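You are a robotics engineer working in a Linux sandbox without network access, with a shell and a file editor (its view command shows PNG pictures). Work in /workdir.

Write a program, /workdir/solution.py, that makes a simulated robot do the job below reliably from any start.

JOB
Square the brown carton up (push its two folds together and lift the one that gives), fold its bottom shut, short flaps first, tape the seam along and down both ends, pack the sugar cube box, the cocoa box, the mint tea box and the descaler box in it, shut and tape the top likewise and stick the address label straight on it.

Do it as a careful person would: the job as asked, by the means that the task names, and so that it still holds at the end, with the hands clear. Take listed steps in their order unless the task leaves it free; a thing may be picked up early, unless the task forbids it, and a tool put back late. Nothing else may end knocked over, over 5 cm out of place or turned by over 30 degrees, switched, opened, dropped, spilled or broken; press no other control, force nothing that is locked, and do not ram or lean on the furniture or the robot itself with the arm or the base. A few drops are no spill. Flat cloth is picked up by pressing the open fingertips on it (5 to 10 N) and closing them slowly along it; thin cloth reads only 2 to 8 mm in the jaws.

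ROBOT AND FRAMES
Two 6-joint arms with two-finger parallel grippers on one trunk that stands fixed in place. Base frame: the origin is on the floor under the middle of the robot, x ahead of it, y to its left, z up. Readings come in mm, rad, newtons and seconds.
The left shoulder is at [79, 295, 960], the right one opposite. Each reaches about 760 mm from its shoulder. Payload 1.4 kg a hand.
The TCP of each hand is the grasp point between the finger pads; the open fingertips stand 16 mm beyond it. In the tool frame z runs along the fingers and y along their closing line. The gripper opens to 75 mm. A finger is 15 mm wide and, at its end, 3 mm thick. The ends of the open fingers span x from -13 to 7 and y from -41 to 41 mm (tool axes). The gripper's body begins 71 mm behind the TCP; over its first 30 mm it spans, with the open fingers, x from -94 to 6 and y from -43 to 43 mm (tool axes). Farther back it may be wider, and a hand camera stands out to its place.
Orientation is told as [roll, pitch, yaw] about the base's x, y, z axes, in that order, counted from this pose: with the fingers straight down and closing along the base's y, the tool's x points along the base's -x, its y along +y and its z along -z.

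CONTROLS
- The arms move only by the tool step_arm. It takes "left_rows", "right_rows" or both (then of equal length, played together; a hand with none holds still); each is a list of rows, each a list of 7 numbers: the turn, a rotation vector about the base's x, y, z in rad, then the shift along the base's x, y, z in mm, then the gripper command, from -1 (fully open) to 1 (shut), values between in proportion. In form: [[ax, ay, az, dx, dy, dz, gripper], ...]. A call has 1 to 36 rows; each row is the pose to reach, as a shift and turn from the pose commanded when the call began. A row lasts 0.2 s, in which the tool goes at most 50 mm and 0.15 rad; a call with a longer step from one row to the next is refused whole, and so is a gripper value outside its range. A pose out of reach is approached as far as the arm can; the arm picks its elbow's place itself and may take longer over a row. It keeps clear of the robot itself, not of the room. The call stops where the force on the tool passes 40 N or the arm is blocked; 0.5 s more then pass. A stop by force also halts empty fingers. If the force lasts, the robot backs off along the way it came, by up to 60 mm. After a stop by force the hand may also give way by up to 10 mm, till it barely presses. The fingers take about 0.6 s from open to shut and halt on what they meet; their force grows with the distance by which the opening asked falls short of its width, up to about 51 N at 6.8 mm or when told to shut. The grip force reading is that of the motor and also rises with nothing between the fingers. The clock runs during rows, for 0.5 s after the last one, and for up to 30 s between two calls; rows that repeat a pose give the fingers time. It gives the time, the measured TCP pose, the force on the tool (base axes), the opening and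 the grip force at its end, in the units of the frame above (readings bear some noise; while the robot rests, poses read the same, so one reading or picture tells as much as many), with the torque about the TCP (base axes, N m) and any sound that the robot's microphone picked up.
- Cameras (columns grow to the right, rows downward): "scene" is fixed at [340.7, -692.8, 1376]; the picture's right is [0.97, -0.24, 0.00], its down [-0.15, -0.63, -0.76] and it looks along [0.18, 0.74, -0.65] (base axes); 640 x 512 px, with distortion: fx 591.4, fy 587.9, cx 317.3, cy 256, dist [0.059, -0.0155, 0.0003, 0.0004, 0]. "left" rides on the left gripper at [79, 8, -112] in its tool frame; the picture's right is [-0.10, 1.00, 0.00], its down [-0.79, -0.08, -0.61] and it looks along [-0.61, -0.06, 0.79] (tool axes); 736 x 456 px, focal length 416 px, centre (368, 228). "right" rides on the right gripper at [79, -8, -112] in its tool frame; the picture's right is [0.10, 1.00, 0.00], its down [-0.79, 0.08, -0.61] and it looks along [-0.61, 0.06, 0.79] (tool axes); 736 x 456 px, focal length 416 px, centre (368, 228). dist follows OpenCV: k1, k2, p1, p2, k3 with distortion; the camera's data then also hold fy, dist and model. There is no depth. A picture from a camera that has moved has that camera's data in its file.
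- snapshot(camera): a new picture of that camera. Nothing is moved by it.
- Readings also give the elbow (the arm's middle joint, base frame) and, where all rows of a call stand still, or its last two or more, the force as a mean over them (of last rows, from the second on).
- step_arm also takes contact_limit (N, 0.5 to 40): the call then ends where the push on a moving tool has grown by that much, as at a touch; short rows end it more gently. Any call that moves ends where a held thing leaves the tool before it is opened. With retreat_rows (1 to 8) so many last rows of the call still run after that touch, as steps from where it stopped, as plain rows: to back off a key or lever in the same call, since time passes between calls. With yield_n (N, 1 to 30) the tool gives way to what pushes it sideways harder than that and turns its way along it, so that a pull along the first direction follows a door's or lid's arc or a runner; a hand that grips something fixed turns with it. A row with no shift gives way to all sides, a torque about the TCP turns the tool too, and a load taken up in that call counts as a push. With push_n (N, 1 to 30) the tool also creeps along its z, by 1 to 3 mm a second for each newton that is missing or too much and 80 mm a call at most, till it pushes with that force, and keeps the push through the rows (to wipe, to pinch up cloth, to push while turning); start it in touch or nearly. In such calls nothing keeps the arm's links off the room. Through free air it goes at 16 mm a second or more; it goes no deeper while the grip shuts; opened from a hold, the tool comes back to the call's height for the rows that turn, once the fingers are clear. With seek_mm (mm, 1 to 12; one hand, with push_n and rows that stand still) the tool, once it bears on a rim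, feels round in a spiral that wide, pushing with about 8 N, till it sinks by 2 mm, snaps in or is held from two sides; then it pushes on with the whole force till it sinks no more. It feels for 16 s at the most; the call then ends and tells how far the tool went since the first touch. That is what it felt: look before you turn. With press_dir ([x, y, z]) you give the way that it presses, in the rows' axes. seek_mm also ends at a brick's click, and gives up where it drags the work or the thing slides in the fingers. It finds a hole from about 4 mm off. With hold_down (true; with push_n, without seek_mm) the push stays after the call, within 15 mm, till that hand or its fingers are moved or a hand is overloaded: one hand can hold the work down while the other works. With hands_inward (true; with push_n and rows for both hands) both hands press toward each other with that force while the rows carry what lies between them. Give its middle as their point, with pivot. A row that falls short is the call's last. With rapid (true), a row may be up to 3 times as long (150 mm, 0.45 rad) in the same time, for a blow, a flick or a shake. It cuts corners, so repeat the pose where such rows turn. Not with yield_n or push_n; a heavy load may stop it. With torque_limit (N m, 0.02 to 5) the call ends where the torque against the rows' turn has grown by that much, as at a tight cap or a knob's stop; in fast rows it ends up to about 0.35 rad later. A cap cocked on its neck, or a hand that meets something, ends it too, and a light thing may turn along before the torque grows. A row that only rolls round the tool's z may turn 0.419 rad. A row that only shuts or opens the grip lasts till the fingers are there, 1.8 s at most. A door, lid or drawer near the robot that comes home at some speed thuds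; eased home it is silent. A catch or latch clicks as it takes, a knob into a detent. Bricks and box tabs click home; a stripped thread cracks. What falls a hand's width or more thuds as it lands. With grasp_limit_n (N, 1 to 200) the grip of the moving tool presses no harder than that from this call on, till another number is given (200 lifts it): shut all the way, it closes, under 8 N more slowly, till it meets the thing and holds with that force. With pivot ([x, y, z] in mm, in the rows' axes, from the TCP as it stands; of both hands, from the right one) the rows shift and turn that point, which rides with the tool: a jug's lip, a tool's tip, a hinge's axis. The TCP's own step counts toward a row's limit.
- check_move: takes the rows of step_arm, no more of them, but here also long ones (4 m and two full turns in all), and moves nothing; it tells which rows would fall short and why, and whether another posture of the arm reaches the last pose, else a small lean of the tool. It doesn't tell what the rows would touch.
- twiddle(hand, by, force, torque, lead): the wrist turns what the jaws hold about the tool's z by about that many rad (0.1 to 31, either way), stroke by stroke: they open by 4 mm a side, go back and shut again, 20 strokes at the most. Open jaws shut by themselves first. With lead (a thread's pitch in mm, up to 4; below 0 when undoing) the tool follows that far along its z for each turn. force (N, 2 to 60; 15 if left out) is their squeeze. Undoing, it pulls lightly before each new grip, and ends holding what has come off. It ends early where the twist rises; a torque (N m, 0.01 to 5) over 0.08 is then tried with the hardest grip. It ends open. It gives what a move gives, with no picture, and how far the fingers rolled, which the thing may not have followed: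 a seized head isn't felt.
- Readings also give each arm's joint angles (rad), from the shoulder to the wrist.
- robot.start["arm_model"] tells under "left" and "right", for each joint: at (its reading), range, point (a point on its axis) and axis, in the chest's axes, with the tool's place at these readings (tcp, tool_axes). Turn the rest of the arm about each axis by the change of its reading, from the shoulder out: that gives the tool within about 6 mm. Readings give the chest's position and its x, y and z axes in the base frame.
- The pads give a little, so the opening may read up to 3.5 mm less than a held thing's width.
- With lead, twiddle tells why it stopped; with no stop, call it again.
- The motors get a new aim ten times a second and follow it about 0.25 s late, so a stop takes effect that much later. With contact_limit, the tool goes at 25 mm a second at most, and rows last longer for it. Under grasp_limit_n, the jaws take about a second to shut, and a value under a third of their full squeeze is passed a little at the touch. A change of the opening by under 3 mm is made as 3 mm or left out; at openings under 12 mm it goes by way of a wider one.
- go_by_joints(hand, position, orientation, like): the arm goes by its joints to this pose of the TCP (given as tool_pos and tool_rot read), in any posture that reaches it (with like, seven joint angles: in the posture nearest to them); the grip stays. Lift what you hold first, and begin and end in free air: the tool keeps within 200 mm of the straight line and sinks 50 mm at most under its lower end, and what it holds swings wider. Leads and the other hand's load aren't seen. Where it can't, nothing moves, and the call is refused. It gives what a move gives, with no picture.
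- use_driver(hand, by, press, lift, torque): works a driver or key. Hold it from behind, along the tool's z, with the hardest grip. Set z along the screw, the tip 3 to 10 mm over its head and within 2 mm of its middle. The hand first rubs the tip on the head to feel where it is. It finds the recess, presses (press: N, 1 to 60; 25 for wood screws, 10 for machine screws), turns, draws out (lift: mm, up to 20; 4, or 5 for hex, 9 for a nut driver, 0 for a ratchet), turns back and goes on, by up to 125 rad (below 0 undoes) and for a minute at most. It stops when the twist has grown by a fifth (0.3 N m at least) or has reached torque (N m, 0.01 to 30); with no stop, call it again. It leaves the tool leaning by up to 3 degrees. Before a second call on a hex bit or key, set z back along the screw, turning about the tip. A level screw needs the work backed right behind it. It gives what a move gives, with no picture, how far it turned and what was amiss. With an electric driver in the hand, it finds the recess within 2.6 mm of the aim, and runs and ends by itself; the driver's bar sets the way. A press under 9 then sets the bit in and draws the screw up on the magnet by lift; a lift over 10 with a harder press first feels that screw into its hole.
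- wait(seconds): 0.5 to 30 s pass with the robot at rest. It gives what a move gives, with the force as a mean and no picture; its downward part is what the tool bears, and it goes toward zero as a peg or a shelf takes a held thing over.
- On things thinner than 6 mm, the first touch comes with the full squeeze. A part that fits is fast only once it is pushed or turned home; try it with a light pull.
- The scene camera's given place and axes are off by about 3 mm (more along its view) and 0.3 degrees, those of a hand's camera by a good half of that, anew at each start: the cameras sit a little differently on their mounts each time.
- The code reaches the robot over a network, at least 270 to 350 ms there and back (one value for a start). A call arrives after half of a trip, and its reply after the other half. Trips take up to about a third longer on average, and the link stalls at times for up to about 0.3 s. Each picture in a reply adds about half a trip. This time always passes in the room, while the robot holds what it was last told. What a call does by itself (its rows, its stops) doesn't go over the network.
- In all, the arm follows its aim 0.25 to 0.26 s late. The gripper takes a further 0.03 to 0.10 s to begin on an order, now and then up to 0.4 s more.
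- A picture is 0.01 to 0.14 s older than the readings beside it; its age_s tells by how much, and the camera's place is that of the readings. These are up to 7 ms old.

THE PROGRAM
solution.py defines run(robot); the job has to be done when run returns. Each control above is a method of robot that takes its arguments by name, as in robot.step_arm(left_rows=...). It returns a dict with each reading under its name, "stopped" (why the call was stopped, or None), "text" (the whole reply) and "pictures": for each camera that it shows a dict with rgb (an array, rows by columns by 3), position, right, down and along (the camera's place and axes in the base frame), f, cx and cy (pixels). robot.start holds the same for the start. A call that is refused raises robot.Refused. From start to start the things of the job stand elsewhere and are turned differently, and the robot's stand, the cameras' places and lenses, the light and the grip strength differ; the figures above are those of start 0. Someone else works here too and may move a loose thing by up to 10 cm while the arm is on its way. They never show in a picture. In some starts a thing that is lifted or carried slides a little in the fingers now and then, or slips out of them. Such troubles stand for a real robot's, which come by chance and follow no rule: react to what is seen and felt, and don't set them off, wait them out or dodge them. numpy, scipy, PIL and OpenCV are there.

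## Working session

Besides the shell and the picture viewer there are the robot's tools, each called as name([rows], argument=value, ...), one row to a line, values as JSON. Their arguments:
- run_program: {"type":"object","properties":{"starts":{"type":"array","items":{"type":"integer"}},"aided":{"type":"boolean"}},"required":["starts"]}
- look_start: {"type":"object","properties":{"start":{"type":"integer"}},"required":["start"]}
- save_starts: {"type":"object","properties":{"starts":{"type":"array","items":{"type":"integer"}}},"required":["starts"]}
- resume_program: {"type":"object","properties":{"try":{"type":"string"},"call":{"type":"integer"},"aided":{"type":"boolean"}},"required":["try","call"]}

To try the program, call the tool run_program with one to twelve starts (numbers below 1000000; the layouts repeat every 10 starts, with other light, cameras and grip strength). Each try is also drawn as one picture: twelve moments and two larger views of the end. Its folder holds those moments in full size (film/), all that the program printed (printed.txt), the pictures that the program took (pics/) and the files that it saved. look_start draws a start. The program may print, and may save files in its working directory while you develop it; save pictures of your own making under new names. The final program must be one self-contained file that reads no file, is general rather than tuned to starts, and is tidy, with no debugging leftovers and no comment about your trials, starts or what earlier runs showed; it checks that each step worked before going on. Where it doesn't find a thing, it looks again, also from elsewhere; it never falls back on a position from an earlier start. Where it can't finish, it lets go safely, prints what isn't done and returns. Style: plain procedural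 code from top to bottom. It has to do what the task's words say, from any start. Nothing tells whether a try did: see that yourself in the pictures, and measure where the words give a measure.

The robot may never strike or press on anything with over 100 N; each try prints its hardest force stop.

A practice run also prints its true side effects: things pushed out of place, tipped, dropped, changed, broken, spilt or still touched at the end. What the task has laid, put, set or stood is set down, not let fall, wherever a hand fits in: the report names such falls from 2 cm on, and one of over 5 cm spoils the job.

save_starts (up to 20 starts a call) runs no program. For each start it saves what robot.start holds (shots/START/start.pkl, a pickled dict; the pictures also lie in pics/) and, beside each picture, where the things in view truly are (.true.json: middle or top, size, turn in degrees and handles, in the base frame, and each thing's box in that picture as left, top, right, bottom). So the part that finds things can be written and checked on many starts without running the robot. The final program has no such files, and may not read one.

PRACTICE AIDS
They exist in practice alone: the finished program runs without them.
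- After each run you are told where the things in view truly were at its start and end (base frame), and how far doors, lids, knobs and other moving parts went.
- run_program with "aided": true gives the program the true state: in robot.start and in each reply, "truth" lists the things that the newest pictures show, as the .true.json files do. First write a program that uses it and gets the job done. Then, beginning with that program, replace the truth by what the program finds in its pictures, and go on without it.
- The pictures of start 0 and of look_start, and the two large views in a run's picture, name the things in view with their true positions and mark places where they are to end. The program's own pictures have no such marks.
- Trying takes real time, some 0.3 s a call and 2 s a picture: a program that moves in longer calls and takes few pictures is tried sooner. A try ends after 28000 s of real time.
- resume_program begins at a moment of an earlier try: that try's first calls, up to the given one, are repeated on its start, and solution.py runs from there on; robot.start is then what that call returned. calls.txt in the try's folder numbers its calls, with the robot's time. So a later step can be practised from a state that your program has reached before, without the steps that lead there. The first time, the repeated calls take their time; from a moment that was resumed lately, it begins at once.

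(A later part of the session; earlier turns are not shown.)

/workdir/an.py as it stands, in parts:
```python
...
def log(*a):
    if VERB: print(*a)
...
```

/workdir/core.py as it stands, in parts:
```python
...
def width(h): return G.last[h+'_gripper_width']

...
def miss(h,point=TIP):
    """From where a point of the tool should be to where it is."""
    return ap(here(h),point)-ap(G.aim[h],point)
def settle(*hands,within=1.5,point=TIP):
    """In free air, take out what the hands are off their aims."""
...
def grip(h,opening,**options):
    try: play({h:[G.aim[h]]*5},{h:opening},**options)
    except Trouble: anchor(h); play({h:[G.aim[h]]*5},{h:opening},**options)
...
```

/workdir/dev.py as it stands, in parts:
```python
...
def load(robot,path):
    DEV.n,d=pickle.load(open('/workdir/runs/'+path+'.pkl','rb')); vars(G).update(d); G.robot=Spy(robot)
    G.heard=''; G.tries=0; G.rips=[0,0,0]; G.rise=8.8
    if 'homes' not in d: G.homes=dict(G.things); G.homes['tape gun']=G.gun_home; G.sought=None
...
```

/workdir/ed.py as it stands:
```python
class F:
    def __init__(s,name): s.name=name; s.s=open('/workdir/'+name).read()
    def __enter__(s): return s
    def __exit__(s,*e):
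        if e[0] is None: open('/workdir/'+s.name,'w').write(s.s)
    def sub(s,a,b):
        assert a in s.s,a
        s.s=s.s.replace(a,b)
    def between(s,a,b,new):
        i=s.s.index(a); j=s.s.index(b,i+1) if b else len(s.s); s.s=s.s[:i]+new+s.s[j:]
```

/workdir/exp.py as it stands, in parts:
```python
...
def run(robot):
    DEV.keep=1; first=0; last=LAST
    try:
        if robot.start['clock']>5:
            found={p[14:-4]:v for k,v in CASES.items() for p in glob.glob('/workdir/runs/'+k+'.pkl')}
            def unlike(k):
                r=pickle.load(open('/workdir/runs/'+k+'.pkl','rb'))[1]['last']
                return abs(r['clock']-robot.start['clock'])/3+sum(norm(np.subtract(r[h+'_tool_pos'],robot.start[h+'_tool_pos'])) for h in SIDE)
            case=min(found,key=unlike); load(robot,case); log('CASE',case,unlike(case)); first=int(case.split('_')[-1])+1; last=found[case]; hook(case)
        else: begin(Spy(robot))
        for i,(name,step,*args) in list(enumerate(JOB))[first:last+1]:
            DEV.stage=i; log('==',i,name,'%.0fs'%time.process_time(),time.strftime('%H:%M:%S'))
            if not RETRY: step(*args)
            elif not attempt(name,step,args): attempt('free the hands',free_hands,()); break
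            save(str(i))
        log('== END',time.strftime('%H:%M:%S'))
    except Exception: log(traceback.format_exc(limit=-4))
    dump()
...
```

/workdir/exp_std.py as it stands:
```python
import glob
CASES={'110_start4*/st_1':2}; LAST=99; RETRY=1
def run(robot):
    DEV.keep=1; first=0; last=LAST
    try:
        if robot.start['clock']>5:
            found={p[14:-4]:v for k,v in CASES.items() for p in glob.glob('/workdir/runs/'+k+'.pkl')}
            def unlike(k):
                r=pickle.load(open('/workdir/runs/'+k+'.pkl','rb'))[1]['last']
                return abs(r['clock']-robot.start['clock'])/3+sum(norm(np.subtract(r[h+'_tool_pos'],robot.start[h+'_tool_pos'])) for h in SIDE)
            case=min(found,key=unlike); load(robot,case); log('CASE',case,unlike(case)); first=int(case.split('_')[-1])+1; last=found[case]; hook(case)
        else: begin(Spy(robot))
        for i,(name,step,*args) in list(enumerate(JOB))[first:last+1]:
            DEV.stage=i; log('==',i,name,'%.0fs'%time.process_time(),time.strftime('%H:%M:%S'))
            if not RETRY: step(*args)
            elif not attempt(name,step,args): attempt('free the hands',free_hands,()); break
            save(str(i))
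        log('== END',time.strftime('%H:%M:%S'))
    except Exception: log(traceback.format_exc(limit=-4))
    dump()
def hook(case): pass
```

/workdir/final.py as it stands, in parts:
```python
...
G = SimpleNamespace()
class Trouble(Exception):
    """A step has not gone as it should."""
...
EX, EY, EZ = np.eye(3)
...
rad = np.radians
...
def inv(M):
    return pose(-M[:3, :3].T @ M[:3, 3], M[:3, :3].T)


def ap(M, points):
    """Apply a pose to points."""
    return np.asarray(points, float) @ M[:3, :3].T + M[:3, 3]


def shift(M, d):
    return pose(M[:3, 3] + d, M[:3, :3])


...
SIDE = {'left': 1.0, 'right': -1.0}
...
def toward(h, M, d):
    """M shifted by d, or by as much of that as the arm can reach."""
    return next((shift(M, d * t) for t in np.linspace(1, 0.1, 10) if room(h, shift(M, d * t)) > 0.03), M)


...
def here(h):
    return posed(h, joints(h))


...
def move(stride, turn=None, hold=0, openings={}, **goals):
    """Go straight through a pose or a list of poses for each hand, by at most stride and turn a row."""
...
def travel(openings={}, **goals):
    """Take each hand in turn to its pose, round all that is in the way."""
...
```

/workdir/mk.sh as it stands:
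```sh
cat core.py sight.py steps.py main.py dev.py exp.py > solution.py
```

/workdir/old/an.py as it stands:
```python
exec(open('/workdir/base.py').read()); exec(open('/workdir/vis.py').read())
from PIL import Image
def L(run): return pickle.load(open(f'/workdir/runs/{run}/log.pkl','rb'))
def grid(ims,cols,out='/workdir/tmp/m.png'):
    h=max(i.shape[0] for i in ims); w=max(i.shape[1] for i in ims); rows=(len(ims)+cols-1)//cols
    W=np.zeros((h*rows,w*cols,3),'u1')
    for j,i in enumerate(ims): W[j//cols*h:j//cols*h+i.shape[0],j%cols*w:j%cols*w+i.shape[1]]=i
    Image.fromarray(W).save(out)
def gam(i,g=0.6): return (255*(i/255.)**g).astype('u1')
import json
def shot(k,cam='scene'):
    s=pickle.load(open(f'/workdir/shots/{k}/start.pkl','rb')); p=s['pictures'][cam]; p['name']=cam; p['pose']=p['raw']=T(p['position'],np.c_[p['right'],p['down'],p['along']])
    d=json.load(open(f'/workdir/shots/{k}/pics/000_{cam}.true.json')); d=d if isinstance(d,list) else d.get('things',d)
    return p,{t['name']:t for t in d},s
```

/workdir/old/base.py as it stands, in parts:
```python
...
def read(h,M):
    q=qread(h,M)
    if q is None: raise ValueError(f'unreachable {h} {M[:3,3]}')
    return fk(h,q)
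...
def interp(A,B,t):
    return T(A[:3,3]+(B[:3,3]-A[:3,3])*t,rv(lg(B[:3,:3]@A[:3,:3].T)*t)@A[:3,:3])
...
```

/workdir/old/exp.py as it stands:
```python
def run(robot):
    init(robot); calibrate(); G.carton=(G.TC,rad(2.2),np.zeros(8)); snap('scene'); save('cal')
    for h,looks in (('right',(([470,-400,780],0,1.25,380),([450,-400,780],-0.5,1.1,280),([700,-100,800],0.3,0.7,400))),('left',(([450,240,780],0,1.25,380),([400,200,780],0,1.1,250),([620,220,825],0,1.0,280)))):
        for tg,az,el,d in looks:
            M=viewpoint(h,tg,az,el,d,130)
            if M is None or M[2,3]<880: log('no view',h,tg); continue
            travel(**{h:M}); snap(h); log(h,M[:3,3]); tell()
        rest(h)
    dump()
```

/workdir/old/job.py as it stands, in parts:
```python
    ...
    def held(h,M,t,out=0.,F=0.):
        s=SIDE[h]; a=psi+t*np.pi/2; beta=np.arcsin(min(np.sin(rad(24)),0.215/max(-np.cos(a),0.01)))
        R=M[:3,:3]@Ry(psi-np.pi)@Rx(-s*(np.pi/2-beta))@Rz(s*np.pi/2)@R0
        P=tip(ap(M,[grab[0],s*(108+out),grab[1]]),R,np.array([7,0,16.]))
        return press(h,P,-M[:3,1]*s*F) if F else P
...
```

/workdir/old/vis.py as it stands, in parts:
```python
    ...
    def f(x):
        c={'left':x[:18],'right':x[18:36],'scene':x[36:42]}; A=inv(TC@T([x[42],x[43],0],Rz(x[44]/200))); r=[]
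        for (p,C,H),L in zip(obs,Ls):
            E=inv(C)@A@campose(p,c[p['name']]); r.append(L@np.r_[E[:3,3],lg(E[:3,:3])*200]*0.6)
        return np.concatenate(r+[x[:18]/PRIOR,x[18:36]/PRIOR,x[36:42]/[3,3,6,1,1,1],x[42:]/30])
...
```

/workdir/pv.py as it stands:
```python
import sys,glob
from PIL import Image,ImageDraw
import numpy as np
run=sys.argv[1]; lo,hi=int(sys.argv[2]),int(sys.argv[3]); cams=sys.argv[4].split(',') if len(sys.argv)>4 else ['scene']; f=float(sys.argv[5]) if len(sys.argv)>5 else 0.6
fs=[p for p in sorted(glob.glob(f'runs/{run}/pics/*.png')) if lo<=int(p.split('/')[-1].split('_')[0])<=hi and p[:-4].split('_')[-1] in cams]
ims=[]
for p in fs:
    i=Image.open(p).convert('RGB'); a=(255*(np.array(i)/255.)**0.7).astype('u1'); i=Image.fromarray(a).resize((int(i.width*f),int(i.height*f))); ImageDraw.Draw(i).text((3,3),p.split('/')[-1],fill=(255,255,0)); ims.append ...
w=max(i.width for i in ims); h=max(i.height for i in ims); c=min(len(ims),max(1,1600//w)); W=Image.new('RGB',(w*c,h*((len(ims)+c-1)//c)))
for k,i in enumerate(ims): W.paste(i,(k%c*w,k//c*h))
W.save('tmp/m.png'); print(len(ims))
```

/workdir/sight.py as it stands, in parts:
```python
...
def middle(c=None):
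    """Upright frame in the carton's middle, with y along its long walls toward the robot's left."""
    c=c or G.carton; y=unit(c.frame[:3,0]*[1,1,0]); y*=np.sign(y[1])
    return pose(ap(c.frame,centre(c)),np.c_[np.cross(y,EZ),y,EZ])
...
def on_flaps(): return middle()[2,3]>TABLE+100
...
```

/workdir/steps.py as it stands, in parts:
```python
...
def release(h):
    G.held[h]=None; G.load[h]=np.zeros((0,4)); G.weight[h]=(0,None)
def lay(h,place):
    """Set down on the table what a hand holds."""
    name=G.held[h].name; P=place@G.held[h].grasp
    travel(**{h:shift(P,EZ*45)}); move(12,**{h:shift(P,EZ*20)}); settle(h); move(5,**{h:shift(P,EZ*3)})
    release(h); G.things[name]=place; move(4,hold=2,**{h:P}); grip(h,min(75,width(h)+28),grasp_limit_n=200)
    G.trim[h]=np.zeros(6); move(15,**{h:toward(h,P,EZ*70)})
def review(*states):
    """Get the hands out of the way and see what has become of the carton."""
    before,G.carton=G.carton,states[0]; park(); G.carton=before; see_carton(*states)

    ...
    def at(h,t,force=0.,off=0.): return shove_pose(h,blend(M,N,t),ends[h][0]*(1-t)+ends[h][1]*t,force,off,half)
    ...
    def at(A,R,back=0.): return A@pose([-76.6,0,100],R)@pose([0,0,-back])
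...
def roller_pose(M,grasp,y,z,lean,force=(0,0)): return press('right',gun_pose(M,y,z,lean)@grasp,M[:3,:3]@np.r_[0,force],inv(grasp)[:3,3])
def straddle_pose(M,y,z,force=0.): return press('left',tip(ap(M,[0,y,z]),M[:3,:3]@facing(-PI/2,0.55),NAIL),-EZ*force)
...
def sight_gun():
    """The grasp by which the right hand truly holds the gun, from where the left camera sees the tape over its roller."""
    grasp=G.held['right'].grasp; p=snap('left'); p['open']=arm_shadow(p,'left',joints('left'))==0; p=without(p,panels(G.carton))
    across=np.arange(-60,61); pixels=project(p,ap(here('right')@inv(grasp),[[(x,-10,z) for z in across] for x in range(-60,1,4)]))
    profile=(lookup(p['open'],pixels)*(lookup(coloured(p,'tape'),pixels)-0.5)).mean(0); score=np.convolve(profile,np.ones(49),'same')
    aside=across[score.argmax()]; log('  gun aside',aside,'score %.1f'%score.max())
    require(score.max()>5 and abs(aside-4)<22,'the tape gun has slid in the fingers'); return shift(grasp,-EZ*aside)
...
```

```bash
cd /workdir && sed -n '/^def fold_short/,/^def roll_pose/p' steps_v171.py | sed -n 8,14p;  sed -n '/^def fold_short/,/^def roll_pose/p' final_v1.py; ls -la bak | tail -5
```

```text
    above={h:at(h,keys[h][0],0,0,102) for h in SIDE}; travel({'left':0,'right':0},**above); confirm_carton(); settle('left','right')
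    move(10,**{h:[at(h,keys[h][0]*(1-t),2*t*splayed[h],0,max(80-66*t,58-3*G.tries)) for t in np.linspace(0,1,7)] for h in SIDE})
    # Slowly, or one flap gives before the other and the light carton slides.
    move(3,**{h:[at(h,rad(a),min(4,a/10+3*splayed[h])) for a in range(0,61,10)] for h in SIDE})
    move(7,hold=2,**{h:[at(h,a,0.5+a*2+splayed[h],0,np.interp(a,[1.2,2,2.3,2.6],[60,55,55,60])) for a in np.linspace(rad(70),farthest,9)] for h in SIDE})
    log('  short',[ap(inv(M)@here(h),TIP) for h in SIDE])
    require(all(ap(inv(M)@here(h),TIP)[2]<75+60*np.cos(farthest) for h in SIDE),'a short flap has not gone down'); wait(30)
def fold_short(farthest):
    """Press both short flaps in past level and hold them there, so that they stay down."""
    M = middle()
    flaps = upper_flaps(G.carton)[2:]
    splayed = dict(zip(SIDE, np.maximum(-G.carton.flaps[flaps], 0)))
    rest = farthest * 0.62
    keys = {h: [-splayed[h] - 0.33, 0, 0.7, 1.4, farthest] for h in SIDE}
    postures = {h: fold_postures(h, M, keys[h]) for h in SIDE}
    expect(folded(flaps, rest))

    def at(h, angle, *how):
        heading, tilt = (np.interp(angle, keys[h], values) for values in postures[h])
        return short_flap_pose(h, M, facing(-SIDE[h] * heading, tilt), angle, *how)

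    travel({'left': 0, 'right': 0}, **{h: at(h, keys[h][0], 0, 0, 102) for h in SIDE})
    confirm_carton()
    settle('left', 'right')
    move(
        10,
        **{
            h: [
                at(h, keys[h][0] * (1 - t), 2 * t * splayed[h], 0, max(80 - 66 * t, 58 - 3 * G.tries))
                for t in np.linspace(0, 1, 7)
            ]
            for h in SIDE
        },
    )
    move(10, **{h: [at(h, rad(a), min(4, a / 10 + 3 * splayed[h])) for a in range(0, 61, 10)] for h in SIDE})
    move(
        10,
        hold=2,
        **{
            h: [
                at(h, a, 0.5 + a * 2 + splayed[h], 0, np.interp(a, [1.2, 2, 2.3, 2.6], [60, 55, 55, 60]))
                for a in np.linspace(rad(70), farthest, 9)
            ]
            for h in SIDE
        },
    )
    wait(30)
    move(
        10,
        **{
            h: [
                at(h, *stage)
                for stage in (
                    (farthest - 0.26, 3.5, 0, 55), (farthest - 0.52, 2, 0, 55), (rest, 0, 0, 55), (rest, 0, 15, 50)
                )
            ]
            for h in SIDE
        },
    )
    move(12, **{h: toward(h, G.aim[h], EZ * 70 + M[:3, 1] * SIDE[h] * 20) for h in SIDE})
    review(*G.outcomes)
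    require(G.carton.flaps[flaps].min() > rad(55), 'a short flap has not stayed down')


def roll_pose(M, side, angle, back=0.0, force=0.0):
drwxr-xr-x 10 agent agent  4096 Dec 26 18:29 ..
-rw-r--r--  1 agent agent 17797 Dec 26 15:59 core.py
-rw-r--r--  1 agent agent  4089 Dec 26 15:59 main.py
-rw-r--r--  1 agent agent 28500 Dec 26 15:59 sight.py
-rw-r--r--  1 agent agent 45491 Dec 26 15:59 steps.py
```

```bash
cd /workdir && python3 - <<'E'
from ed import F
with F('steps.py') as f:
    f.between("    # A flap that lags behind lets the finger slide","    move(7,hold=2,**{h:[pressing(h,a)",
"""    # A bottom flap that lags behind lets the finger slide toward its fold, where it has no lever; so there the fingers lead.
    lead,most,gain,radius=(6,6.5,1/3,61) if on_flaps() else (0,4,1/10,59)
    move(7,**{h:[at(h,rad(a),min(most,a*gain+3*splayed[h]),-min(lead,a/5),radius) for a in range(0,61,10)] for h in SIDE})
    def pressing(h,a): return at(h,a,max(most-1,0.5+a*2+splayed[h]),np.interp(a,[1,1.7],[-lead,0]),np.interp(a,[1.2,2,2.3,2.6],[60,55,55,60]))
""")
E
grep -v "fold_lean\|best of\|^  locate\|^  carton" runs/180_start138/dbg.txt | awk '/^== /{s=$2} /TROUBLE/{print s, $0}' | cut -c1-100;  grep -v "fold_lean\|best of\|^  locate\|^  carton" runs/180_start138/dbg.txt | sed -n '/== 21 /,/== 22 /p' | tr -s ' ' | grep -v "SEE .*box\|SEE label" | grep -n "roll\|far\|down\|sounds\|tail\|seam\|TROUBLE\|aside\|stop\|route\|SEE\|straddle\|touch" | grep -v "^[0-9]*: roll" | grep -v "^[0-9]*:#.*stops so far[^,]*, the hardest at 40 N'\]" | cut -c1-250
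```

```text
9 TROUBLE the tape does not go down the far end [('tape', 1245)]
21 TROUBLE the tape gun has slid in the fingers [('tape', 1241), ('run_gun', 1207), ('sight_gun', 11
21 TROUBLE the tape gun has slid in the fingers [('tape', 1241), ('run_gun', 1207), ('sight_gun', 11
1:== 21 tape the seam 132s 19:00:00
3: SEE tape gun [ 593. -329. 779.] 45 err [3.6 0.6 0. ] 0.8
15: route right 1 9 lack 1 
18: gun aside -43 score 17.1
19:TROUBLE the tape gun has slid in the fingers [('tape', 1241), ('run_gun', 1207), ('sight_gun', 1178)]
23: route right 1 18 lack 0 
31:#652 t=1793 R [ 430.3 -439.4 767.5] e=[-5.7 1.1 -4.5] F=[-1.7 -2.9 28.9] w=49.8; ['stops so far: 1, the hardest at 40 N', 'stopped in row 1 (right hand): the force on the tool passed its limit at 40 N (the readings are from after the stop); the co
37: SEE carton [525. -85. 804.] 147 sk 89 [90 90 90 90 63 78 43 79]
39: SEE tape gun [ 599. -331. 779.] 46 err [ 3.7 -2.2 0. ] 0.6
45: route right 1 10 lack 1 
48: gun aside -43 score 14.9
49:TROUBLE the tape gun has slid in the fingers [('tape', 1241), ('run_gun', 1207), ('sight_gun', 1178)]
53: route right 1 17 lack 0 
61:#680 t=1865 R [ 434.4 -441.7 766.8] e=[-9.4 2.4 -5.1] F=[-0.1 -1.6 17. ] w=49.8; ['stops so far: 2, the hardest at 40 N', 'stopped in row 1 (right hand): the force on the tool passed its limit at 40 N (the readings are from after the stop); the co
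67: SEE carton [525. -85. 804.] 147 sk 89 [90 90 90 90 63 78 42 79]
69: SEE tape gun [ 608. -329. 779.] 45 err [5.1 1. 0. ] 1.3
75: route right 1 10 lack 1 
78: gun aside -6 score 8.7
80: SEE carton [526. -84. 804.] 147 sk 89 [90 90 90 90 61 79 41 79] err [4.4 0.1 1.5] 0.7 true sk 89 [90 90 90 90 41 87 43 87] tilt 0
94: straddle -2.2406621183726085 45.10678881801866
101: touch [ -4.4 -116.1 4.2]
133: route left 1 3 lack 0 
156: far
163: down 111.13913917997837 1.0997069921211704
170: sounds [' rip rip rip', ' rip rip rip rip, rip rip, rip rip, rip rip', ' rip rip ']
173: route left 0 1 lack 2 
176: route right 2 15 lack 0 
188: SEE carton [532. -90. 804.] 148 sk 89 [90 90 90 90 90 90 90 90]
189: seam [1. 1. 1. 1. 1. 1. 1. 1. 1. 1. 1. 1. 1.]
```

```bash
cd /workdir && grep -v "fold_lean\|best of\|^  locate\|^  carton" runs/180_start138/dbg.txt | sed -n '/== 21 /,/== 22 /p' | tr -s ' ' | grep -v "SEE .*box\|SEE label" | sed -n 2,33p | cut -c1-130; echo; grep -h "gun aside" runs/1[578]*/dbg.txt /dev/null | awk '{print $3}' | sort -n | uniq -c | tr '\n' ';'; echo; grep "gun aside" runs/1[578]*/dbg.txt | awk '$4<-12 || $4>18' | cut -c1-80
```

```text
#626 t=1732 R [ 370.7 -392.1 961.8] e=[ 0.4 -1.5 0.4] F=[-5.4 -0.2 -2. ] w=74.9; 
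 SEE tape gun [ 593. -329. 779.] 45 err [3.6 0.6 0. ] 0.8
#628 t=1738 R [ 434.5 -442.2 841.7] e=[-1.2 -2.1 -0.3] F=[ 1.5 0. -0.1] w=50.2; 
#629 t=1739 R [ 435.1 -442. 785.7] e=[-0.4 -1.8 1.7] F=[-2. 1.7 2.6] w=50.2; 
#630 t=1740 R [ 433.9 -439.4 783.4] e=[-1.8 0.8 -0.6] F=[-4.5 1. 1. ] w=50.2; 
#631 t=1742 R [ 433.8 -439.4 783.4] e=[-1.9 0.8 -0.6] F=[-2.9 2. 1.1] w=50.2; 
#632 t=1743 R [ 437. -441. 783.7] e=[ 1.3 -0.7 -0.3] F=[-4.2 2.2 0.7] w=50.2; 
#633 t=1745 R [ 439.5 -441.8 772. ] e=[ 4. -1.6 0. ] F=[-1.4 1.5 0.6] w=50.2; 
#634 t=1746 R [ 437.2 -440. 771. ] e=[ 1.6 0.2 -1. ] F=[ 1.1 -0.3 -1.7] w=50.2; 
#635 t=1747 R [ 434.4 -438.7 769.5] e=[-1.4 1.6 -2.5] F=[ 2. -1.4 -1.6] w=50.2; 
#636 t=1748 R [ 432.1 -438.5 769.4] e=[-3.8 1.9 -2.6] F=[-0.5 -0.3 -2.2] w=50.2; 
#637 t=1751 R [ 433.8 -439.3 770.2] e=[-2. 1. -1.8] F=[ 0.4 -0.1 -0.7] w=21.8; 
#638 t=1753 R [ 435.3 -439.2 813.4] e=[-0.3 1.1 1.3] F=[-1.8 1.5 -7.1] w=21.8; 
 route right 1 9 lack 1 
#639 t=1762 R [ 670.8 -170.3 1104.1] e=[-2.5 3.7 5.4] F=[ 0.5 -0.4 -2.5] w=21.8; 
#640 t=1768 L [486.2 -60.2 941.1] e=[ 0.4 -1.7 2.1] F=[-1.8 1.3 0.3] w=74.9; 
 gun aside -43 score 17.1
TROUBLE the tape gun has slid in the fingers [('tape', 1241), ('run_gun', 1207), ('sight_gun', 1178)]
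#642 t=1770 L [484.3 -59.4 941.6] e=[-2. 0.9 0.4] F=[-7.1 6.2 -3. ] w=74.9; R [ 670.4 -169.6 1102.2] e=[-0.2 0.7 -1.1] F=[ 6.2 -0.
#643 t=1772 L [467.1 -45.6 973. ] e=[ 0.4 1.8 -6.6] F=[10.5 -8.1 3.8] w=74.9; 
#644 t=1773 R [ 671. -170.8 1146.4] e=[ 0.4 -0.6 -1.9] F=[-1.8 -0.2 -5.3] w=21.8; 
 route right 1 18 lack 0 
#645 t=1783 R [ 437.8 -438.9 818.7] e=[2.4 1.5 1.7] F=[ 2.2 -1.4 -3.6] w=21.8; 
#646 t=1784 R [ 444.6 -439.5 807.6] e=[ 9.8 0.9 15.5] F=[ 2.9 -2.6 4.9] w=21.8; 
#647 t=1786 R [ 443.5 -440.8 807.3] e=[ 8.6 -0.5 15.2] F=[-1.7 -0.7 9.5] w=21.8; 
#648 t=1787 R [ 444.8 -439.7 805.7] e=[ 9.8 0.7 13.6] F=[-6.2 1.6 15.6] w=21.8; 
#649 t=1788 R [ 444.9 -439.8 805.9] e=[ 9.9 0.6 13.8] F=[ 1.2 -1.2 18. ] w=21.8; 
#650 t=1790 R [ 443.7 -439.3 804.7] e=[ 8.7 1.1 29.6] F=[-0.9 -1.8 25.9] w=21.8; 
#651 t=1792 R [ 441.4 -438.6 799.8] e=[ 6.1 1.9 27.8] F=[-3.2 -0.6 29.5] w=21.8; 
#652 t=1793 R [ 430.3 -439.4 767.5] e=[-5.7 1.1 -4.5] F=[-1.7 -2.9 28.9] w=49.8; ['stops so far: 1, the hardest at 40 N', 'stopped
#653 t=1794 R [ 430.1 -439.3 767.2] e=[-0.3 0.1 -0.3] F=[0. 0.8 0.1] w=49.8; ['stops so far: 1, the hardest at 40 N']
#654 t=1796 R [ 430.1 -439.3 767.2] e=[-0.3 0.1 -0.3] F=[-0.1 -0.1 -0.1] w=49.8; ['stops so far: 1, the hardest at 40 N']

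      3 -60;      1 -51;      2 -43;      1 -24;      1 -15;      1 -13;      1 -12;      1 -11;      1 -8;      4 -7;      4 -6;      2 -4;      1 -3;      2 -1;      3 0;      5 1;     15 2;     15 3;     14 4;     19 5;     10 6;     16 7;      8 8;      6 9;      3 10;
runs/154_start97/dbg.txt:  gun aside -51 score 11.1
runs/175_start112/dbg.txt:  gun aside -24 score 14.1
runs/175_start118/dbg.txt:  gun aside -60 score -11.1
runs/175_start118/dbg.txt:  gun aside -60 score -7.4
runs/175_start128/dbg.txt:  gun aside -13 score 15.2
runs/180_start123/dbg.txt:  gun aside -60 score -12.5
runs/180_start134/dbg.txt:  gun aside -15 score 15.6
runs/180_start138/dbg.txt:  gun aside -43 score 17.1
runs/180_start138/dbg.txt:  gun aside -43 score 14.9
```

```bash
cd /workdir && grep -v "fold_lean\|best of\|^  locate\|^  carton" runs/180_start138/dbg.txt | sed -n '/== 9 /,/== 10 /p' | tr -s ' ' | grep -v "SEE .*box\|SEE label" | grep "roll\|far\|down\|sounds\|tail\|seam\|TROUBLE\|aside\|stop\|route\|SEE\|straddle\|touch" | cut -c1-150 | tr '\n' '|' | cut -c1-6000
```

```text
== 9 tape the seam 67s 18:48:52| SEE tape gun [ 592. -336. 779.] 44 err [5.4 0.4 0. ] 0.6| route right 2 21 lack 0 | route left 1 4 lack 0 | gun aside 4 score 11.0| SEE carton [475. -88. 877.] 147 sk 87 [43 96 42 96 0 0 0 0] err [4.9 1.1 0.6] 0.5 true sk 88 [ 44 101 43 101 1 0 0 0] tilt 0| straddle -0.6223184345970958 45.945596911451005| roll [ -3.8 -115.1 3. ] 2| touch [ -3.8 -115.1 3. ]| roll [ -3.9 -114.5 33.4] 5| roll [ 1.3 -116. 38.9] 4| roll [ -0.1 -115.9 42.8] 4| roll [ -0.1 -115.8 47.7] 4| roll [ 0.1 -116.1 52. ] 4| roll [ -0.2 -115.6 54.5] 4| roll [ 0.4 -105.4 68.2] 4| roll [ -2.2 -80.1 68.6] 5| roll [ -0.5 -75.5 67. ] 5| roll [ 2. -49.2 66.6] 4| roll [ 0.7 -21.4 66. ] 4| route left 2 17 lack 1 | roll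 [-5.2 17.5 64. ] 7| roll [-3.4 50.2 63. ] 9| roll [-2.9 79.4 61.7] 11| roll [-2.7 86.8 61.8] 12| roll [ 5.6 90.6 62.5] 9| roll [ 4.8 96.4 62.4] 6| roll [ 1.9 102.1 61.6] 5| roll [ 0.5 107.3 61.5] 5| roll [ -0. 111.5 62.4] 5| roll [ -0.2 122.8 53.3] 5| far| roll [ 4.6 126.4 35. ] 2| roll [ -4.4 113.1 20. ] 5| roll [ -2.3 113.2 9.3] 6| roll [ -1.4 113. -2.1] 7| down 112.98891016603591 -2.055328320621257| roll [ 3.7 113.2 -1.6] 5| roll [ 2.2 112.8 0.7] 3| roll [ 1.2 113.9 1.9] 3| sounds [' rip rip rip', ' rip rip rip rip, rip rip, rip rip rip rip', ' rip ']| route right 4 175 lack 6 (carton gap 14 at 0.5)| SEE carton [478. -98. 877.] 151 sk 87 [90 90 90 90 0 0 0 0]| seam [1. 1. 1. 1. 1. 1. 1. 1. 1. 1. 1. 1. 1.]| tail [1. 1. 1. 1. 0.2 0. 0. 0. 0. 0. 0. 0. 0. 0. 0. 0. 0. 0. 0. ]|TROUBLE the tape does not go down the far end [('tape', 1245)]| SEE carton [478. -98. 877.] 151 sk 87 [90 90 90 90 0 0 0 0]| route left 1 19 lack 0 | SEE carton [478. -98. 877.] 151 sk 87 [90 90 90 90 0 0 0 0] err [3.5 1.2 0.6] 0.4 true sk 88 [ 90 100 91 101 0 0 0 0] tilt 0| SEE carton [478. -98. 877.] 151 sk 87 [90 90 90 90 0 0 0 0] err [3.5 1.2 0.6] 0.4 true sk 88 [ 90 100 91 101 0 0 0 0] tilt 0| route left 1 15 lack 0 | SEE carton [475. -89. 877.] 146 sk 87 [90 90 90 90 0 0 0 0]| SEE tape gun [ 596. -330. 779.] 44 err [5.1 1.3 0. ] 1.2| route right 1 9 lack 0 | gun aside 5 score 11.2| SEE carton [474. -88. 877.] 147 sk 87 [90 90 90 90 0 0 0 0] err [2.9 1.4 0.8] 0.5 true sk 88 [ 90 100 90 101 1 0 0 0] tilt 0| straddle 0.5364317358355828 45.51923662619981| roll [ -3.1 -115.9 3.2] 2| touch [ -3.1 -115.9 3.2]| roll [ -4.3 -115.4 33.5] 4| roll [ 0.2 -117.6 37.2] 4| roll [ 0.2 -117.6 39.4] 4| roll [ 0.1 -117.4 44.5] 4| roll [ 0.4 -116.9 46.4] 4| roll [ 0.7 -117.2 51.1] 3| roll [ 0.6 -113.9 56.7] 3| roll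 [ 0.6 -81.4 65.7] 3| roll [ -2.4 -68.6 62.8] 4| roll [ 1.2 -47.3 63.1] 3| roll [ 1. -19.4 62.3] 3| route left 1 3 lack 0 | roll [-3.4 19.3 60.5] 5| roll [-0.2 52.3 60.6] 5| roll [-0.9 82.2 59.5] 6| roll [-0.4 89.7 59.9] 6| roll [ 6.1 95.7 60.6] 2| roll [ 2.5 102.1 59.7] 1| roll [ 1.4 111.5 59.5] 0| roll [ -3.3 125.5 42.5] 2| far| roll [ 3.4 123.1 36.5] 0| roll [ -4.3 110.6 18.8] 2| roll [ -2.8 110.5 8.9] 4| roll [ 0.4 111.3 -0.6] 4| down 111.29503056042066 -0.6126438727725656| roll [ 3.6 111.8 -0.3] 2| roll [ 3.3 111.2 2.7] 0| roll [ 2.3 113.7 3.2] -2| sounds [' rip rip', ' rip rip rip rip, rip rip, rip rip, rip', ' rip, rip rip ']| route right 3 50 lack 0 | SEE carton [481. -96. 877.] 149 sk 87 [90 90 90 90 0 0 0 0]| seam [1. 1. 1. 1. 1. 1. 1. 1. 1. 1. 1. 1. 1.]|== 10 lay the carton down 95s 18:54:23|
```

```bash
cd /workdir && grep SAVED runs/180_start138/dbg.txt | tail -6 | tr '\n' ' '; cat an.py | head -20; python3 - <<'E'
import pickle,glob,re,numpy as np
exec(open('an.py').read())
for d in sorted(glob.glob('runs/180_*')+glob.glob('runs/175_*')+glob.glob('runs/154_start97')):
    txt=open(d+'/dbg.txt').read(); asides=re.findall(r'gun aside (\S+)',txt)
    P=pickle.load(open(d+'/log.pkl','rb')); f=[]
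    for p in P:
        if p['stage'] in(9,21):
            g=pickle.loads(p['G'])
            if g['held']['right']: f.append(round(g['last']['right_grasp_force']))
    print(d,asides,sorted(set(f)))
E
```

```text
SAVED 19 call 625 SAVED 20 call 625 SAVED 21 call 771 SAVED 22 call 786 SAVED 23 call 800 SAVED 24 call 831 for f in ('core','sight','steps','main','dev'): exec(compile(open(f'/workdir/{f}.py').read(),f,'exec'))
import json
DEV.truth={}
from PIL import Image
def log(*a):
    if VERB: print(*a)
VERB=True
def fresh():
    G.__dict__.update(errors={'left':np.zeros(18),'right':np.zeros(18),'scene':np.zeros(6)},gains={},things={},carton=None,load={h:np.zeros((0,4)) for h in SIDE},sizes={n:np.array(b[1],float) for n,b in BOXES.items()})
def shot(k,cam='scene'):
    s=pickle.load(open(f'/workdir/shots/{k}/start.pkl','rb')); fresh(); G.last=s
    G.robot=SimpleNamespace(snapshot=lambda camera: s); p=snap(cam)
    d=json.load(open(f'/workdir/shots/{k}/pics/000_{cam}.true.json')); d=d if isinstance(d,list) else d.get('things',d)
    return p,{t['name']:t for t in d},s
def L(run): return pickle.load(open(f'/workdir/runs/{run}/log.pkl','rb'))
def grid(ims,cols,out='/workdir/tmp/m.png'):
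    h=max(i.shape[0] for i in ims); w=max(i.shape[1] for i in ims); rows=(len(ims)+cols-1)//cols
    W=np.zeros((h*rows,w*cols,3),'u1')
    for j,i in enumerate(ims): W[j//cols*h:j//cols*h+i.shape[0],j%cols*w:j%cols*w+i.shape[1]]=i
    Image.fromarray(W).save(out)
runs/154_start97 ['-51', '5', '-8'] [54, 55]
runs/175_start110 ['9', '6'] [51]
runs/175_start111 ['4', '3'] [50, 51]
runs/175_start112 ['-24', '2', '4'] [54, 55]
runs/175_start113 [] []
runs/175_start114 ['5', '4'] [52, 53]
runs/175_start115 ['-4', '6', '3'] [58]
runs/175_start116 ['0', '-7'] [55]
runs/175_start117 ['8', '-7'] [54, 55]
runs/175_start118 ['-60', '-60', '5', '3'] [52, 53, 54]
runs/175_start119 ['9', '7'] [53]
runs/175_start124 ['2', '2'] [52]
runs/175_start128 ['3', '-13'] [52, 53]
runs/180_start120 ['6', '7'] [51]
runs/180_start121 ['6', '5'] [49, 50, 51]
runs/180_start122 ['1', '2'] [54]
runs/180_start123 ['-60', '-11', '-7'] [58]
runs/180_start125 ['6', '3'] [58]
runs/180_start126 ['2', '-6'] [55]
runs/180_start127 ['6', '8'] [53, 54]
runs/180_start129 ['3', '4'] [52, 53, 54]
runs/180_start130 ['7', '8'] [51]
runs/180_start131 ['-6', '9'] [50]
runs/180_start134 ['3', '-15'] [51, 52, 53]
runs/180_start138 ['4', '5', '-43', '-43', '-6'] [52, 53]
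```

```bash
cd /workdir && sed -e "s/^CASES=.*/CASES={'180_start138\/st_20':21}; LAST=99; RETRY=0/" -e '/^def hook/d' exp_std.py > exp.py && cat >> exp.py <<'E'
def hook(case):
    global play,run_gun
    plain=play
    def watched(paths,openings={},**options):
        plain(paths,openings,**options)
        if G.held['right'] and 'right' in paths:
            G.robot.snapshot(camera='right'); t=DEV.truth.get('red tape gun'); 
            if t: log('  W',ap(inv(here('right')),np.array(t['centre'])),{k:v for k,v in t.items() if k not in('name','box','size','centre')})
    play=watched
    def run_gun():
        M=middle(); grasp=G.held['right'].grasp
        travel({'left':75},right=toward('right',roller_pose(M,grasp,-140,60,0),EZ*45),left=straddle_pose(M,45,118))
        try: sight_gun()
        except Trouble: pass
        P=G.held['right'].source@grasp; travel(right=shift(P,EZ*60)); G.robot.snapshot(camera='scene')
        for z in (45,35,25,15): move(5,right=shift(P,EZ*z))
        G.robot.snapshot(camera='scene'); raise Trouble('end')
E
sh mk.sh
```

```text
(no output)
```

resume_program(try="runs/180_start138", call=625, aided=true)

```text
start 138: the program ran to its end; ended at 1785 s after 27 calls; force stops 0; side effects: parcel gun is still touched; picture: runs/182_start138/film.png
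truly, at the start (base frame, mm): brown carton middle [417.0, -5.0, 752.0], turned -76.0 degrees; sugar cube box middle [326.0, 263.0, 768.0], turned -11.0 degrees; brown carton inside top [374.0, -16.0, 828.0], turned -76.0 degrees; cocoa box middle [288.0, 351.0, 770.0], turned 13.0 degrees; mint tea box middle [460.0, 238.0, 770.0], turned 13.0 degrees; descaler box middle [415.0, 369.0, 765.0], turned -14.0 degrees; address label middle [554.0, 250.0, 825.0], turned -87.0 degrees; brown carton left bottom flap middle [327.0, 3.0, 758.0], turned to 0.0 degrees (shut 90.0, open 0.0); brown carton front bottom flap middle [331.0, -27.0, 752.0], turned to 0.0 degrees (shut 90.0, open 0.0); brown carton left wall middle [410.0, 24.0, 758.0], turned to 2.0 degrees (shut 90.0, open 0.0); brown carton back bottom flap middle [368.0, -172.0, 761.0], turned to 0.0 degrees (shut 90.0, open 0.0); brown carton right bottom flap middle [379.0, -200.0, 754.0], turned to -0.0 degrees (shut 90.0, open 0.0); brown carton back wall middle [454.0, -150.0, 761.0], turned to 178.0 degrees (shut 90.0, open 0.0); teal t-shirt middle [388.0, 592.0, 799.0], its own corners (two of the hem, then the upper outer ends) [[395.0, 500.0, 758.0], [370.0, 603.0, 757.0], [512.0, 512.0, 767.0], [328.0, 525.0, 756.0]], the middle of its top edge [419.0, 701.0, 759.0], 12% lying open; label feeder middle [580.0, 251.0, 787.0], turned -87.0 degrees; brown carton left top flap middle [492.0, 45.0, 758.0], turned to 0.0 degrees (shut 90.0, open 0.0)
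truly, at the end (base frame, mm): brown carton middle [563.0, -20.0, 802.0], turned -34.0 degrees; mint tea box middle [583.0, -82.0, 777.0], turned -36.0 degrees; descaler box middle [541.0, -141.0, 772.0], turned -35.0 degrees; address label middle [554.0, 250.0, 825.0], turned -87.0 degrees; red tape gun middle [466.0, -393.0, 791.0], turned 45.0 degrees; brown carton back top flap middle [494.0, -127.0, 881.0], turned to 43.3 degrees (shut 90.0, open 0.0); brown carton front top flap middle [550.0, -41.0, 882.0], turned to 40.6 degrees (shut 90.0, open 0.0); brown carton left top flap middle [465.0, -46.0, 851.0], turned to 86.8 degrees (shut 90.0, open 0.0); brown carton right top flap middle [579.0, -123.0, 851.0], turned to 87.1 degrees (shut 90.0, open 0.0); brown carton left wall middle [433.0, -25.0, 802.0], turned to 89.2 degrees (shut 90.0, open 0.0); brown carton back wall middle [480.0, -149.0, 802.0], turned to 90.8 degrees (shut 90.0, open 0.0); brown carton right wall middle [610.0, -144.0, 802.0], turned to 89.2 degrees (shut 90.0, open 0.0); brown carton right bottom flap middle [578.0, -123.0, 755.0], turned to 89.7 degrees (shut 90.0, open 0.0); carton leaflet middle [772.0, -83.0, 883.0], turned -83.0 degrees; label feeder middle [580.0, 251.0, 787.0], turned -87.0 degrees
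truly, parts that move: brown carton left bottom flap turns from 90 (shut) to 0 (open) degrees: 0 at the start, 0 to 165.3 on the way, 89.7 at the end; brown carton front bottom flap turns from 90 (shut) to 0 (open) degrees: 0 at the start, -1.1 to 90.6 on the way, 90 at the end; brown carton left wall turns from 90 (shut) to 0 (open) degrees: 2 at the start, 2 to 135 on the way, 89.2 at the end; brown carton back bottom flap turns from 90 (shut) to 0 (open) degrees: 0 at the start, 0 to 90.6 on the way, 90 at the end; brown carton right bottom flap turns from 90 (shut) to 0 (open) degrees: -0 at the start, -0 to 165.1 on the way, 89.7 at the end; brown carton back wall turns from 90 (shut) to 0 (open) degrees: 178 at the start, 45 to 178 on the way, 90.8 at the end; brown carton left top flap turns from 90 (shut) to 0 (open) degrees: 0 at the start, -123.4 to 132.1 on the way, 86.8 at the end; brown carton right wall turns from 90 (shut) to 0 (open) degrees: 2 at the start, 2 to 135 on the way, 89.2 at the end
```

```bash
cd /workdir && grep -v "fold_lean\|best of\|^  locate\|^  carton" runs/182_start138/dbg.txt | tr -s ' ' | cut -c1-220 | sed -n 12,45p; ls runs/182_start138/pics | grep png | tail -14 | tr '\n' ' '; python3 pv.py 182_start138 705 9999 right,scene 0.5
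```

```text
 W [ 43.9 -22.5 11.7] {'yaw': 45.0, 'tilt': 7, 'foot_top_z': [750.0, 850.0], 'handles': [[400.0, -468.0, 811.0]]}
 route right 1 9 lack 1 
#636 t=1756 R [ 670.1 -169.5 1103.1] e=[-3.2 4.5 4.4] F=[ 0.6 0.5 -1.6] w=21.8; 
 W [ 53.1 -15. 4.4] {'yaw': 66.0, 'tilt': 98, 'foot_top_z': [892.0, 1207.0], 'handles': [[665.0, -177.0, 1143.0]]}
#638 t=1763 L [486.1 -61.1 941. ] e=[ 0.3 -2.6 2.1] F=[-5.3 5.5 -1.8] w=74.9; 
 gun aside -31 score 14.7
 route right 1 46 lack 0 
#640 t=1774 R [ 453.6 -436.2 839. ] e=[18.6 4.4 6.9] F=[ 1.6 -0.3 -4.2] w=21.8; 
#641 t=1775 R [ 435.7 -439.8 829. ] e=[-0.6 0.8 -3. ] F=[ 4.5 -1.4 -3.8] w=21.8; 
 W [ 45.4 -22. 11.1] {'yaw': 45.0, 'tilt': 9, 'foot_top_z': [765.0, 870.0], 'handles': [[399.0, -470.0, 831.0]]}
#644 t=1778 R [ 436.5 -440.4 817.6] e=[0.4 0.2 0.6] F=[-0.1 0.3 -2.9] w=21.8; 
 W [ 45.1 -21.8 10.6] {'yaw': 45.0, 'tilt': 8, 'foot_top_z': [755.0, 858.0], 'handles': [[400.0, -471.0, 820.0]]}
#646 t=1780 R [ 438.7 -441.1 810. ] e=[ 2.7 -0.6 2.9] F=[-0.5 0.8 -1. ] w=21.8; 
 W [ 44.8 -21.8 11. ] {'yaw': 45.0, 'tilt': 8, 'foot_top_z': [749.0, 849.0], 'handles': [[402.0, -472.0, 812.0]]}
#648 t=1781 R [ 444. -440.6 806.1] e=[ 8.4 -0.1 9. ] F=[ 0. -1. 0.] w=21.8; 
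 W [ 44.1 -21.7 10.6] {'yaw': 45.0, 'tilt': 7, 'foot_top_z': [748.0, 844.0], 'handles': [[406.0, -472.0, 807.0]]}
#650 t=1783 R [ 449.7 -439.1 800.4] e=[14.5 1.6 13.3] F=[-4.1 0.3 2. ] w=21.8; 
 W [ 43.7 -21.2 10.8] {'yaw': 45.0, 'tilt': 5, 'foot_top_z': [747.0, 836.0], 'handles': [[412.0, -471.0, 800.0]]}
Traceback (most recent call last):
 File "solution.py", line 1496, in run
 if not RETRY: step(*args)
 ~~~~^^^^^^^
 File "solution.py", line 1242, in tape
 turn_gun(); place_for_taping(); take_gun(TAPE_GRASP); run_gun(); lay('right',G.held['right'].source)
 ~~~~~~~^^
 File "solution.py", line 1518, in run_gun
 G.robot.snapshot(camera='scene'); raise Trouble('end')
 ^^^^^^^^^^^^^^^^^^^^
<run_path>.Trouble: end

687_scene.png 689_right.png 697_right.png 699_right.png 701_left.png 704_right.png 705_scene.png 707_right.png 709_right.png 711_right.png 713_right.png 714_scene.png 6
```

View /workdir/tmp/m.png

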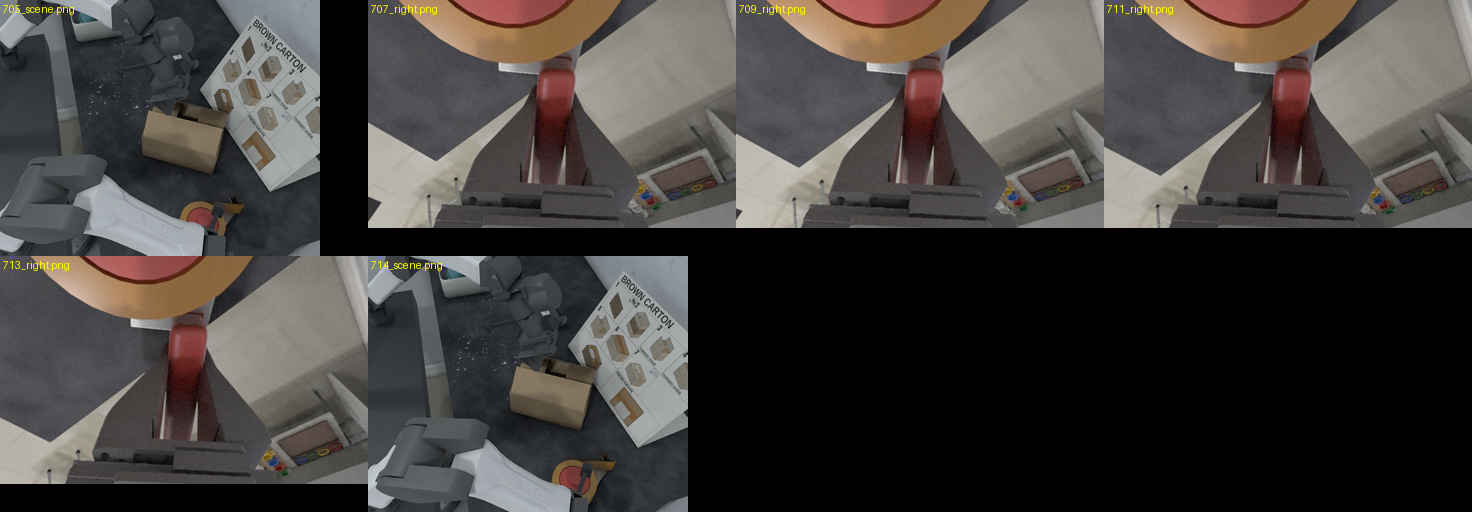

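```bash
cd /workdir && grep -n "grasp_limit_n" steps.py core.py main.py | cut -c1-200; python3 - <<'E'
from ed import F
with F('steps.py') as f:
    f.sub("""move(12,**{h:shift(P,EZ*20)}); settle(h); move(5,**{h:shift(P,EZ*3)})
    release(h); G.things[name]=place; move(4,hold=2,**{h:P}); grip(h,min(75,width(h)+28),grasp_limit_n=200)
    G.trim[h]=np.zeros(6); move(15,**{h:toward(h,P,EZ*70)})""",
"""move(12,**{h:shift(P,EZ*20)})
    # A thing that has slid in the fingers meets the table early; in a light grip it turns back as it is lowered.
    if miss(h)[2]>9: grip(h,0,grasp_limit_n=10)
    else: settle(h)
    move(5,**{h:shift(P,EZ*3)}); release(h); G.things[name]=place; move(4,hold=2,**{h:P})
    grip(h,min(75,width(h)+28),grasp_limit_n=200); G.trim[h]=np.zeros(6); move(15,**{h:toward(h,P,EZ*70)})""")
E
sed -e "s/^CASES=.*/CASES={'180_start138\/st_20':21}; LAST=99; RETRY=1/" -e '/^def hook/d' -e 's/    except Exception: log/    except BaseException: log/' exp_std.py > exp.py && cat >> exp.py <<'E'
def hook(case):
    global straddle
    def straddle(M): raise KeyboardInterrupt
E
sh mk.sh
```

```text
steps.py:47:    release(h); G.things[name]=place; move(4,hold=2,**{h:P}); grip(h,min(75,width(h)+28),grasp_limit_n=200)
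steps.py:568:    move(10,openings={'left':size[1]+18},left=P@pose([0,0,-28])); arrive('left'); move(8,left=P); arrive('left',within=2.5); grip('left',0,grasp_limit_n=25)
steps.py:611:    release('left'); grip('left',size[1]+9,grasp_limit_n=200)
main.py:33:        if not G.held[h] and G.opening[h]==0 and width(h)>1: grip(h,min(75,width(h)+14),grasp_limit_n=200)
```

resume_program(try="runs/180_start138", call=625, aided=true)

```text
start 138: the program ran to its end; ended at 1770 s after 17 calls; force stops 0; side effects: parcel gun is still touched; picture: runs/183_start138/film.png
truly, at the start (base frame, mm): brown carton middle [417.0, -5.0, 752.0], turned -76.0 degrees; sugar cube box middle [326.0, 263.0, 768.0], turned -11.0 degrees; brown carton inside top [374.0, -16.0, 828.0], turned -76.0 degrees; cocoa box middle [288.0, 351.0, 770.0], turned 13.0 degrees; mint tea box middle [460.0, 238.0, 770.0], turned 13.0 degrees; descaler box middle [415.0, 369.0, 765.0], turned -14.0 degrees; address label middle [554.0, 250.0, 825.0], turned -87.0 degrees; brown carton left bottom flap middle [327.0, 3.0, 758.0], turned to 0.0 degrees (shut 90.0, open 0.0); brown carton front bottom flap middle [331.0, -27.0, 752.0], turned to 0.0 degrees (shut 90.0, open 0.0); brown carton left wall middle [410.0, 24.0, 758.0], turned to 2.0 degrees (shut 90.0, open 0.0); brown carton back bottom flap middle [368.0, -172.0, 761.0], turned to 0.0 degrees (shut 90.0, open 0.0); brown carton right bottom flap middle [379.0, -200.0, 754.0], turned to -0.0 degrees (shut 90.0, open 0.0); brown carton back wall middle [454.0, -150.0, 761.0], turned to 178.0 degrees (shut 90.0, open 0.0); teal t-shirt middle [388.0, 592.0, 799.0], its own corners (two of the hem, then the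 upper outer ends) [[395.0, 500.0, 758.0], [370.0, 603.0, 757.0], [512.0, 512.0, 767.0], [328.0, 525.0, 756.0]], the middle of its top edge [419.0, 701.0, 759.0], 12% lying open; label feeder middle [580.0, 251.0, 787.0], turned -87.0 degrees; brown carton left top flap middle [492.0, 45.0, 758.0], turned to 0.0 degrees (shut 90.0, open 0.0)
truly, at the end (base frame, mm): brown carton middle [563.0, -20.0, 802.0], turned -34.0 degrees; mint tea box middle [583.0, -82.0, 777.0], turned -36.0 degrees; descaler box middle [541.0, -141.0, 772.0], turned -35.0 degrees; address label middle [554.0, 250.0, 825.0], turned -87.0 degrees; red tape gun middle [687.0, -194.0, 966.0], turned 69.0 degrees; brown carton back top flap middle [494.0, -127.0, 881.0], turned to 43.3 degrees (shut 90.0, open 0.0); brown carton front top flap middle [550.0, -41.0, 882.0], turned to 40.6 degrees (shut 90.0, open 0.0); brown carton left top flap middle [465.0, -46.0, 851.0], turned to 86.8 degrees (shut 90.0, open 0.0); brown carton right top flap middle [579.0, -123.0, 851.0], turned to 87.1 degrees (shut 90.0, open 0.0); brown carton right wall middle [610.0, -144.0, 802.0], turned to 89.2 degrees (shut 90.0, open 0.0); brown carton right bottom flap middle [578.0, -123.0, 755.0], turned to 89.7 degrees (shut 90.0, open 0.0); carton leaflet middle [772.0, -83.0, 883.0], turned -83.0 degrees; label feeder middle [580.0, 251.0, 787.0], turned -87.0 degrees
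truly, parts that move: brown carton left bottom flap turns from 90 (shut) to 0 (open) degrees: 0 at the start, 0 to 0 on the way, 0 at the end; brown carton front bottom flap turns from 90 (shut) to 0 (open) degrees: 0 at the start, 0 to 0 on the way, 0 at the end; brown carton left wall turns from 90 (shut) to 0 (open) degrees: 2 at the start, 2 to 89.2 on the way, 89.2 at the end; brown carton back bottom flap turns from 90 (shut) to 0 (open) degrees: 0 at the start, 0 to 90 on the way, 90 at the end; brown carton right bottom flap turns from 90 (shut) to 0 (open) degrees: -0 at the start, -0 to 89.7 on the way, 89.7 at the end; brown carton back wall turns from 90 (shut) to 0 (open) degrees: 178 at the start, 90.8 to 178 on the way, 90.8 at the end; brown carton left top flap turns from 90 (shut) to 0 (open) degrees: 0 at the start, 0 to 86.8 on the way, 86.8 at the end; brown carton back top flap turns from 90 (shut) to 0 (open) degrees: 43.3 at the start, 43.3 to 43.3 on the way, 43.3 at the end
```

```bash
cd /workdir; grep -v "fold_lean\|best of\|^  locate\|^  carton" runs/183_start138/dbg.txt | tr -s ' ' | cut -c1-130 | sed -n 10,75p
```

```text
#633 t=1744 R [ 437. -440.3 770.5] e=[ 0.9 0.5 -1.5] F=[ 1.1 -1.4 -0.3] w=50.2; 
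#634 t=1745 R [ 434.1 -439.8 769.8] e=[-2.1 1.1 -2.2] F=[ 1.9 -1. -1.3] w=50.2; 
#635 t=1747 R [ 434.3 -439.4 770.1] e=[-1.9 1.4 -1.9] F=[-2. -0.2 -2. ] w=50.2; 
#636 t=1749 R [ 435.1 -439.8 770.3] e=[-1.1 1. -1.7] F=[-0.8 0. -0.4] w=21.8; 
#637 t=1751 R [ 435. -440.3 810.9] e=[-1.2 0.7 -1.1] F=[-0.4 1.6 -7.1] w=21.8; 
 route right 1 9 lack 1 
#638 t=1760 R [ 672. -172.5 1107. ] e=[-1.3 1.5 8.5] F=[-0.2 0.1 -4.2] w=21.8; 
#639 t=1766 L [486.1 -61.4 940.7] e=[ 0.3 -2.9 1.8] F=[-3.6 3.4 -0.5] w=74.9; 
 gun aside 4 score 10.7
#641 t=1769 R [ 681.9 -173.7 1019.4] e=[-2. 2.5 9.9] F=[ 2.6 -0.7 -1.6] w=21.8; 
 SEE carton [526. -84. 804.] 147 sk 89 [90 90 90 90 65 79 40 80] err [4.4 0.2 1.5] 0.8 true sk 89 [90 90 90 90 41 87 43 87] tilt 0
Traceback (most recent call last):
 File "solution.py", line 1416, in attempt
 step(*arguments); expect(); return True
 ~~~~^^^^^^^^^^^^
 File "solution.py", line 1245, in tape
 turn_gun(); place_for_taping(); take_gun(TAPE_GRASP); run_gun(); lay('right',G.held['right'].source)
 ~~~~~~~^^
 File "solution.py", line 1212, in run_gun
 move(15,right=[roller(-150,z,0) for z in(60,tail+10)]); confirm_carton(); straddle(M); M=middle(); listen()
 ~~~~~~~~^^^
 File "solution.py", line 1507, in straddle
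 def straddle(M): raise KeyboardInterrupt
 ^^^^^^^^^^^^^^^^^^^^^^^
KeyboardInterrupt
```

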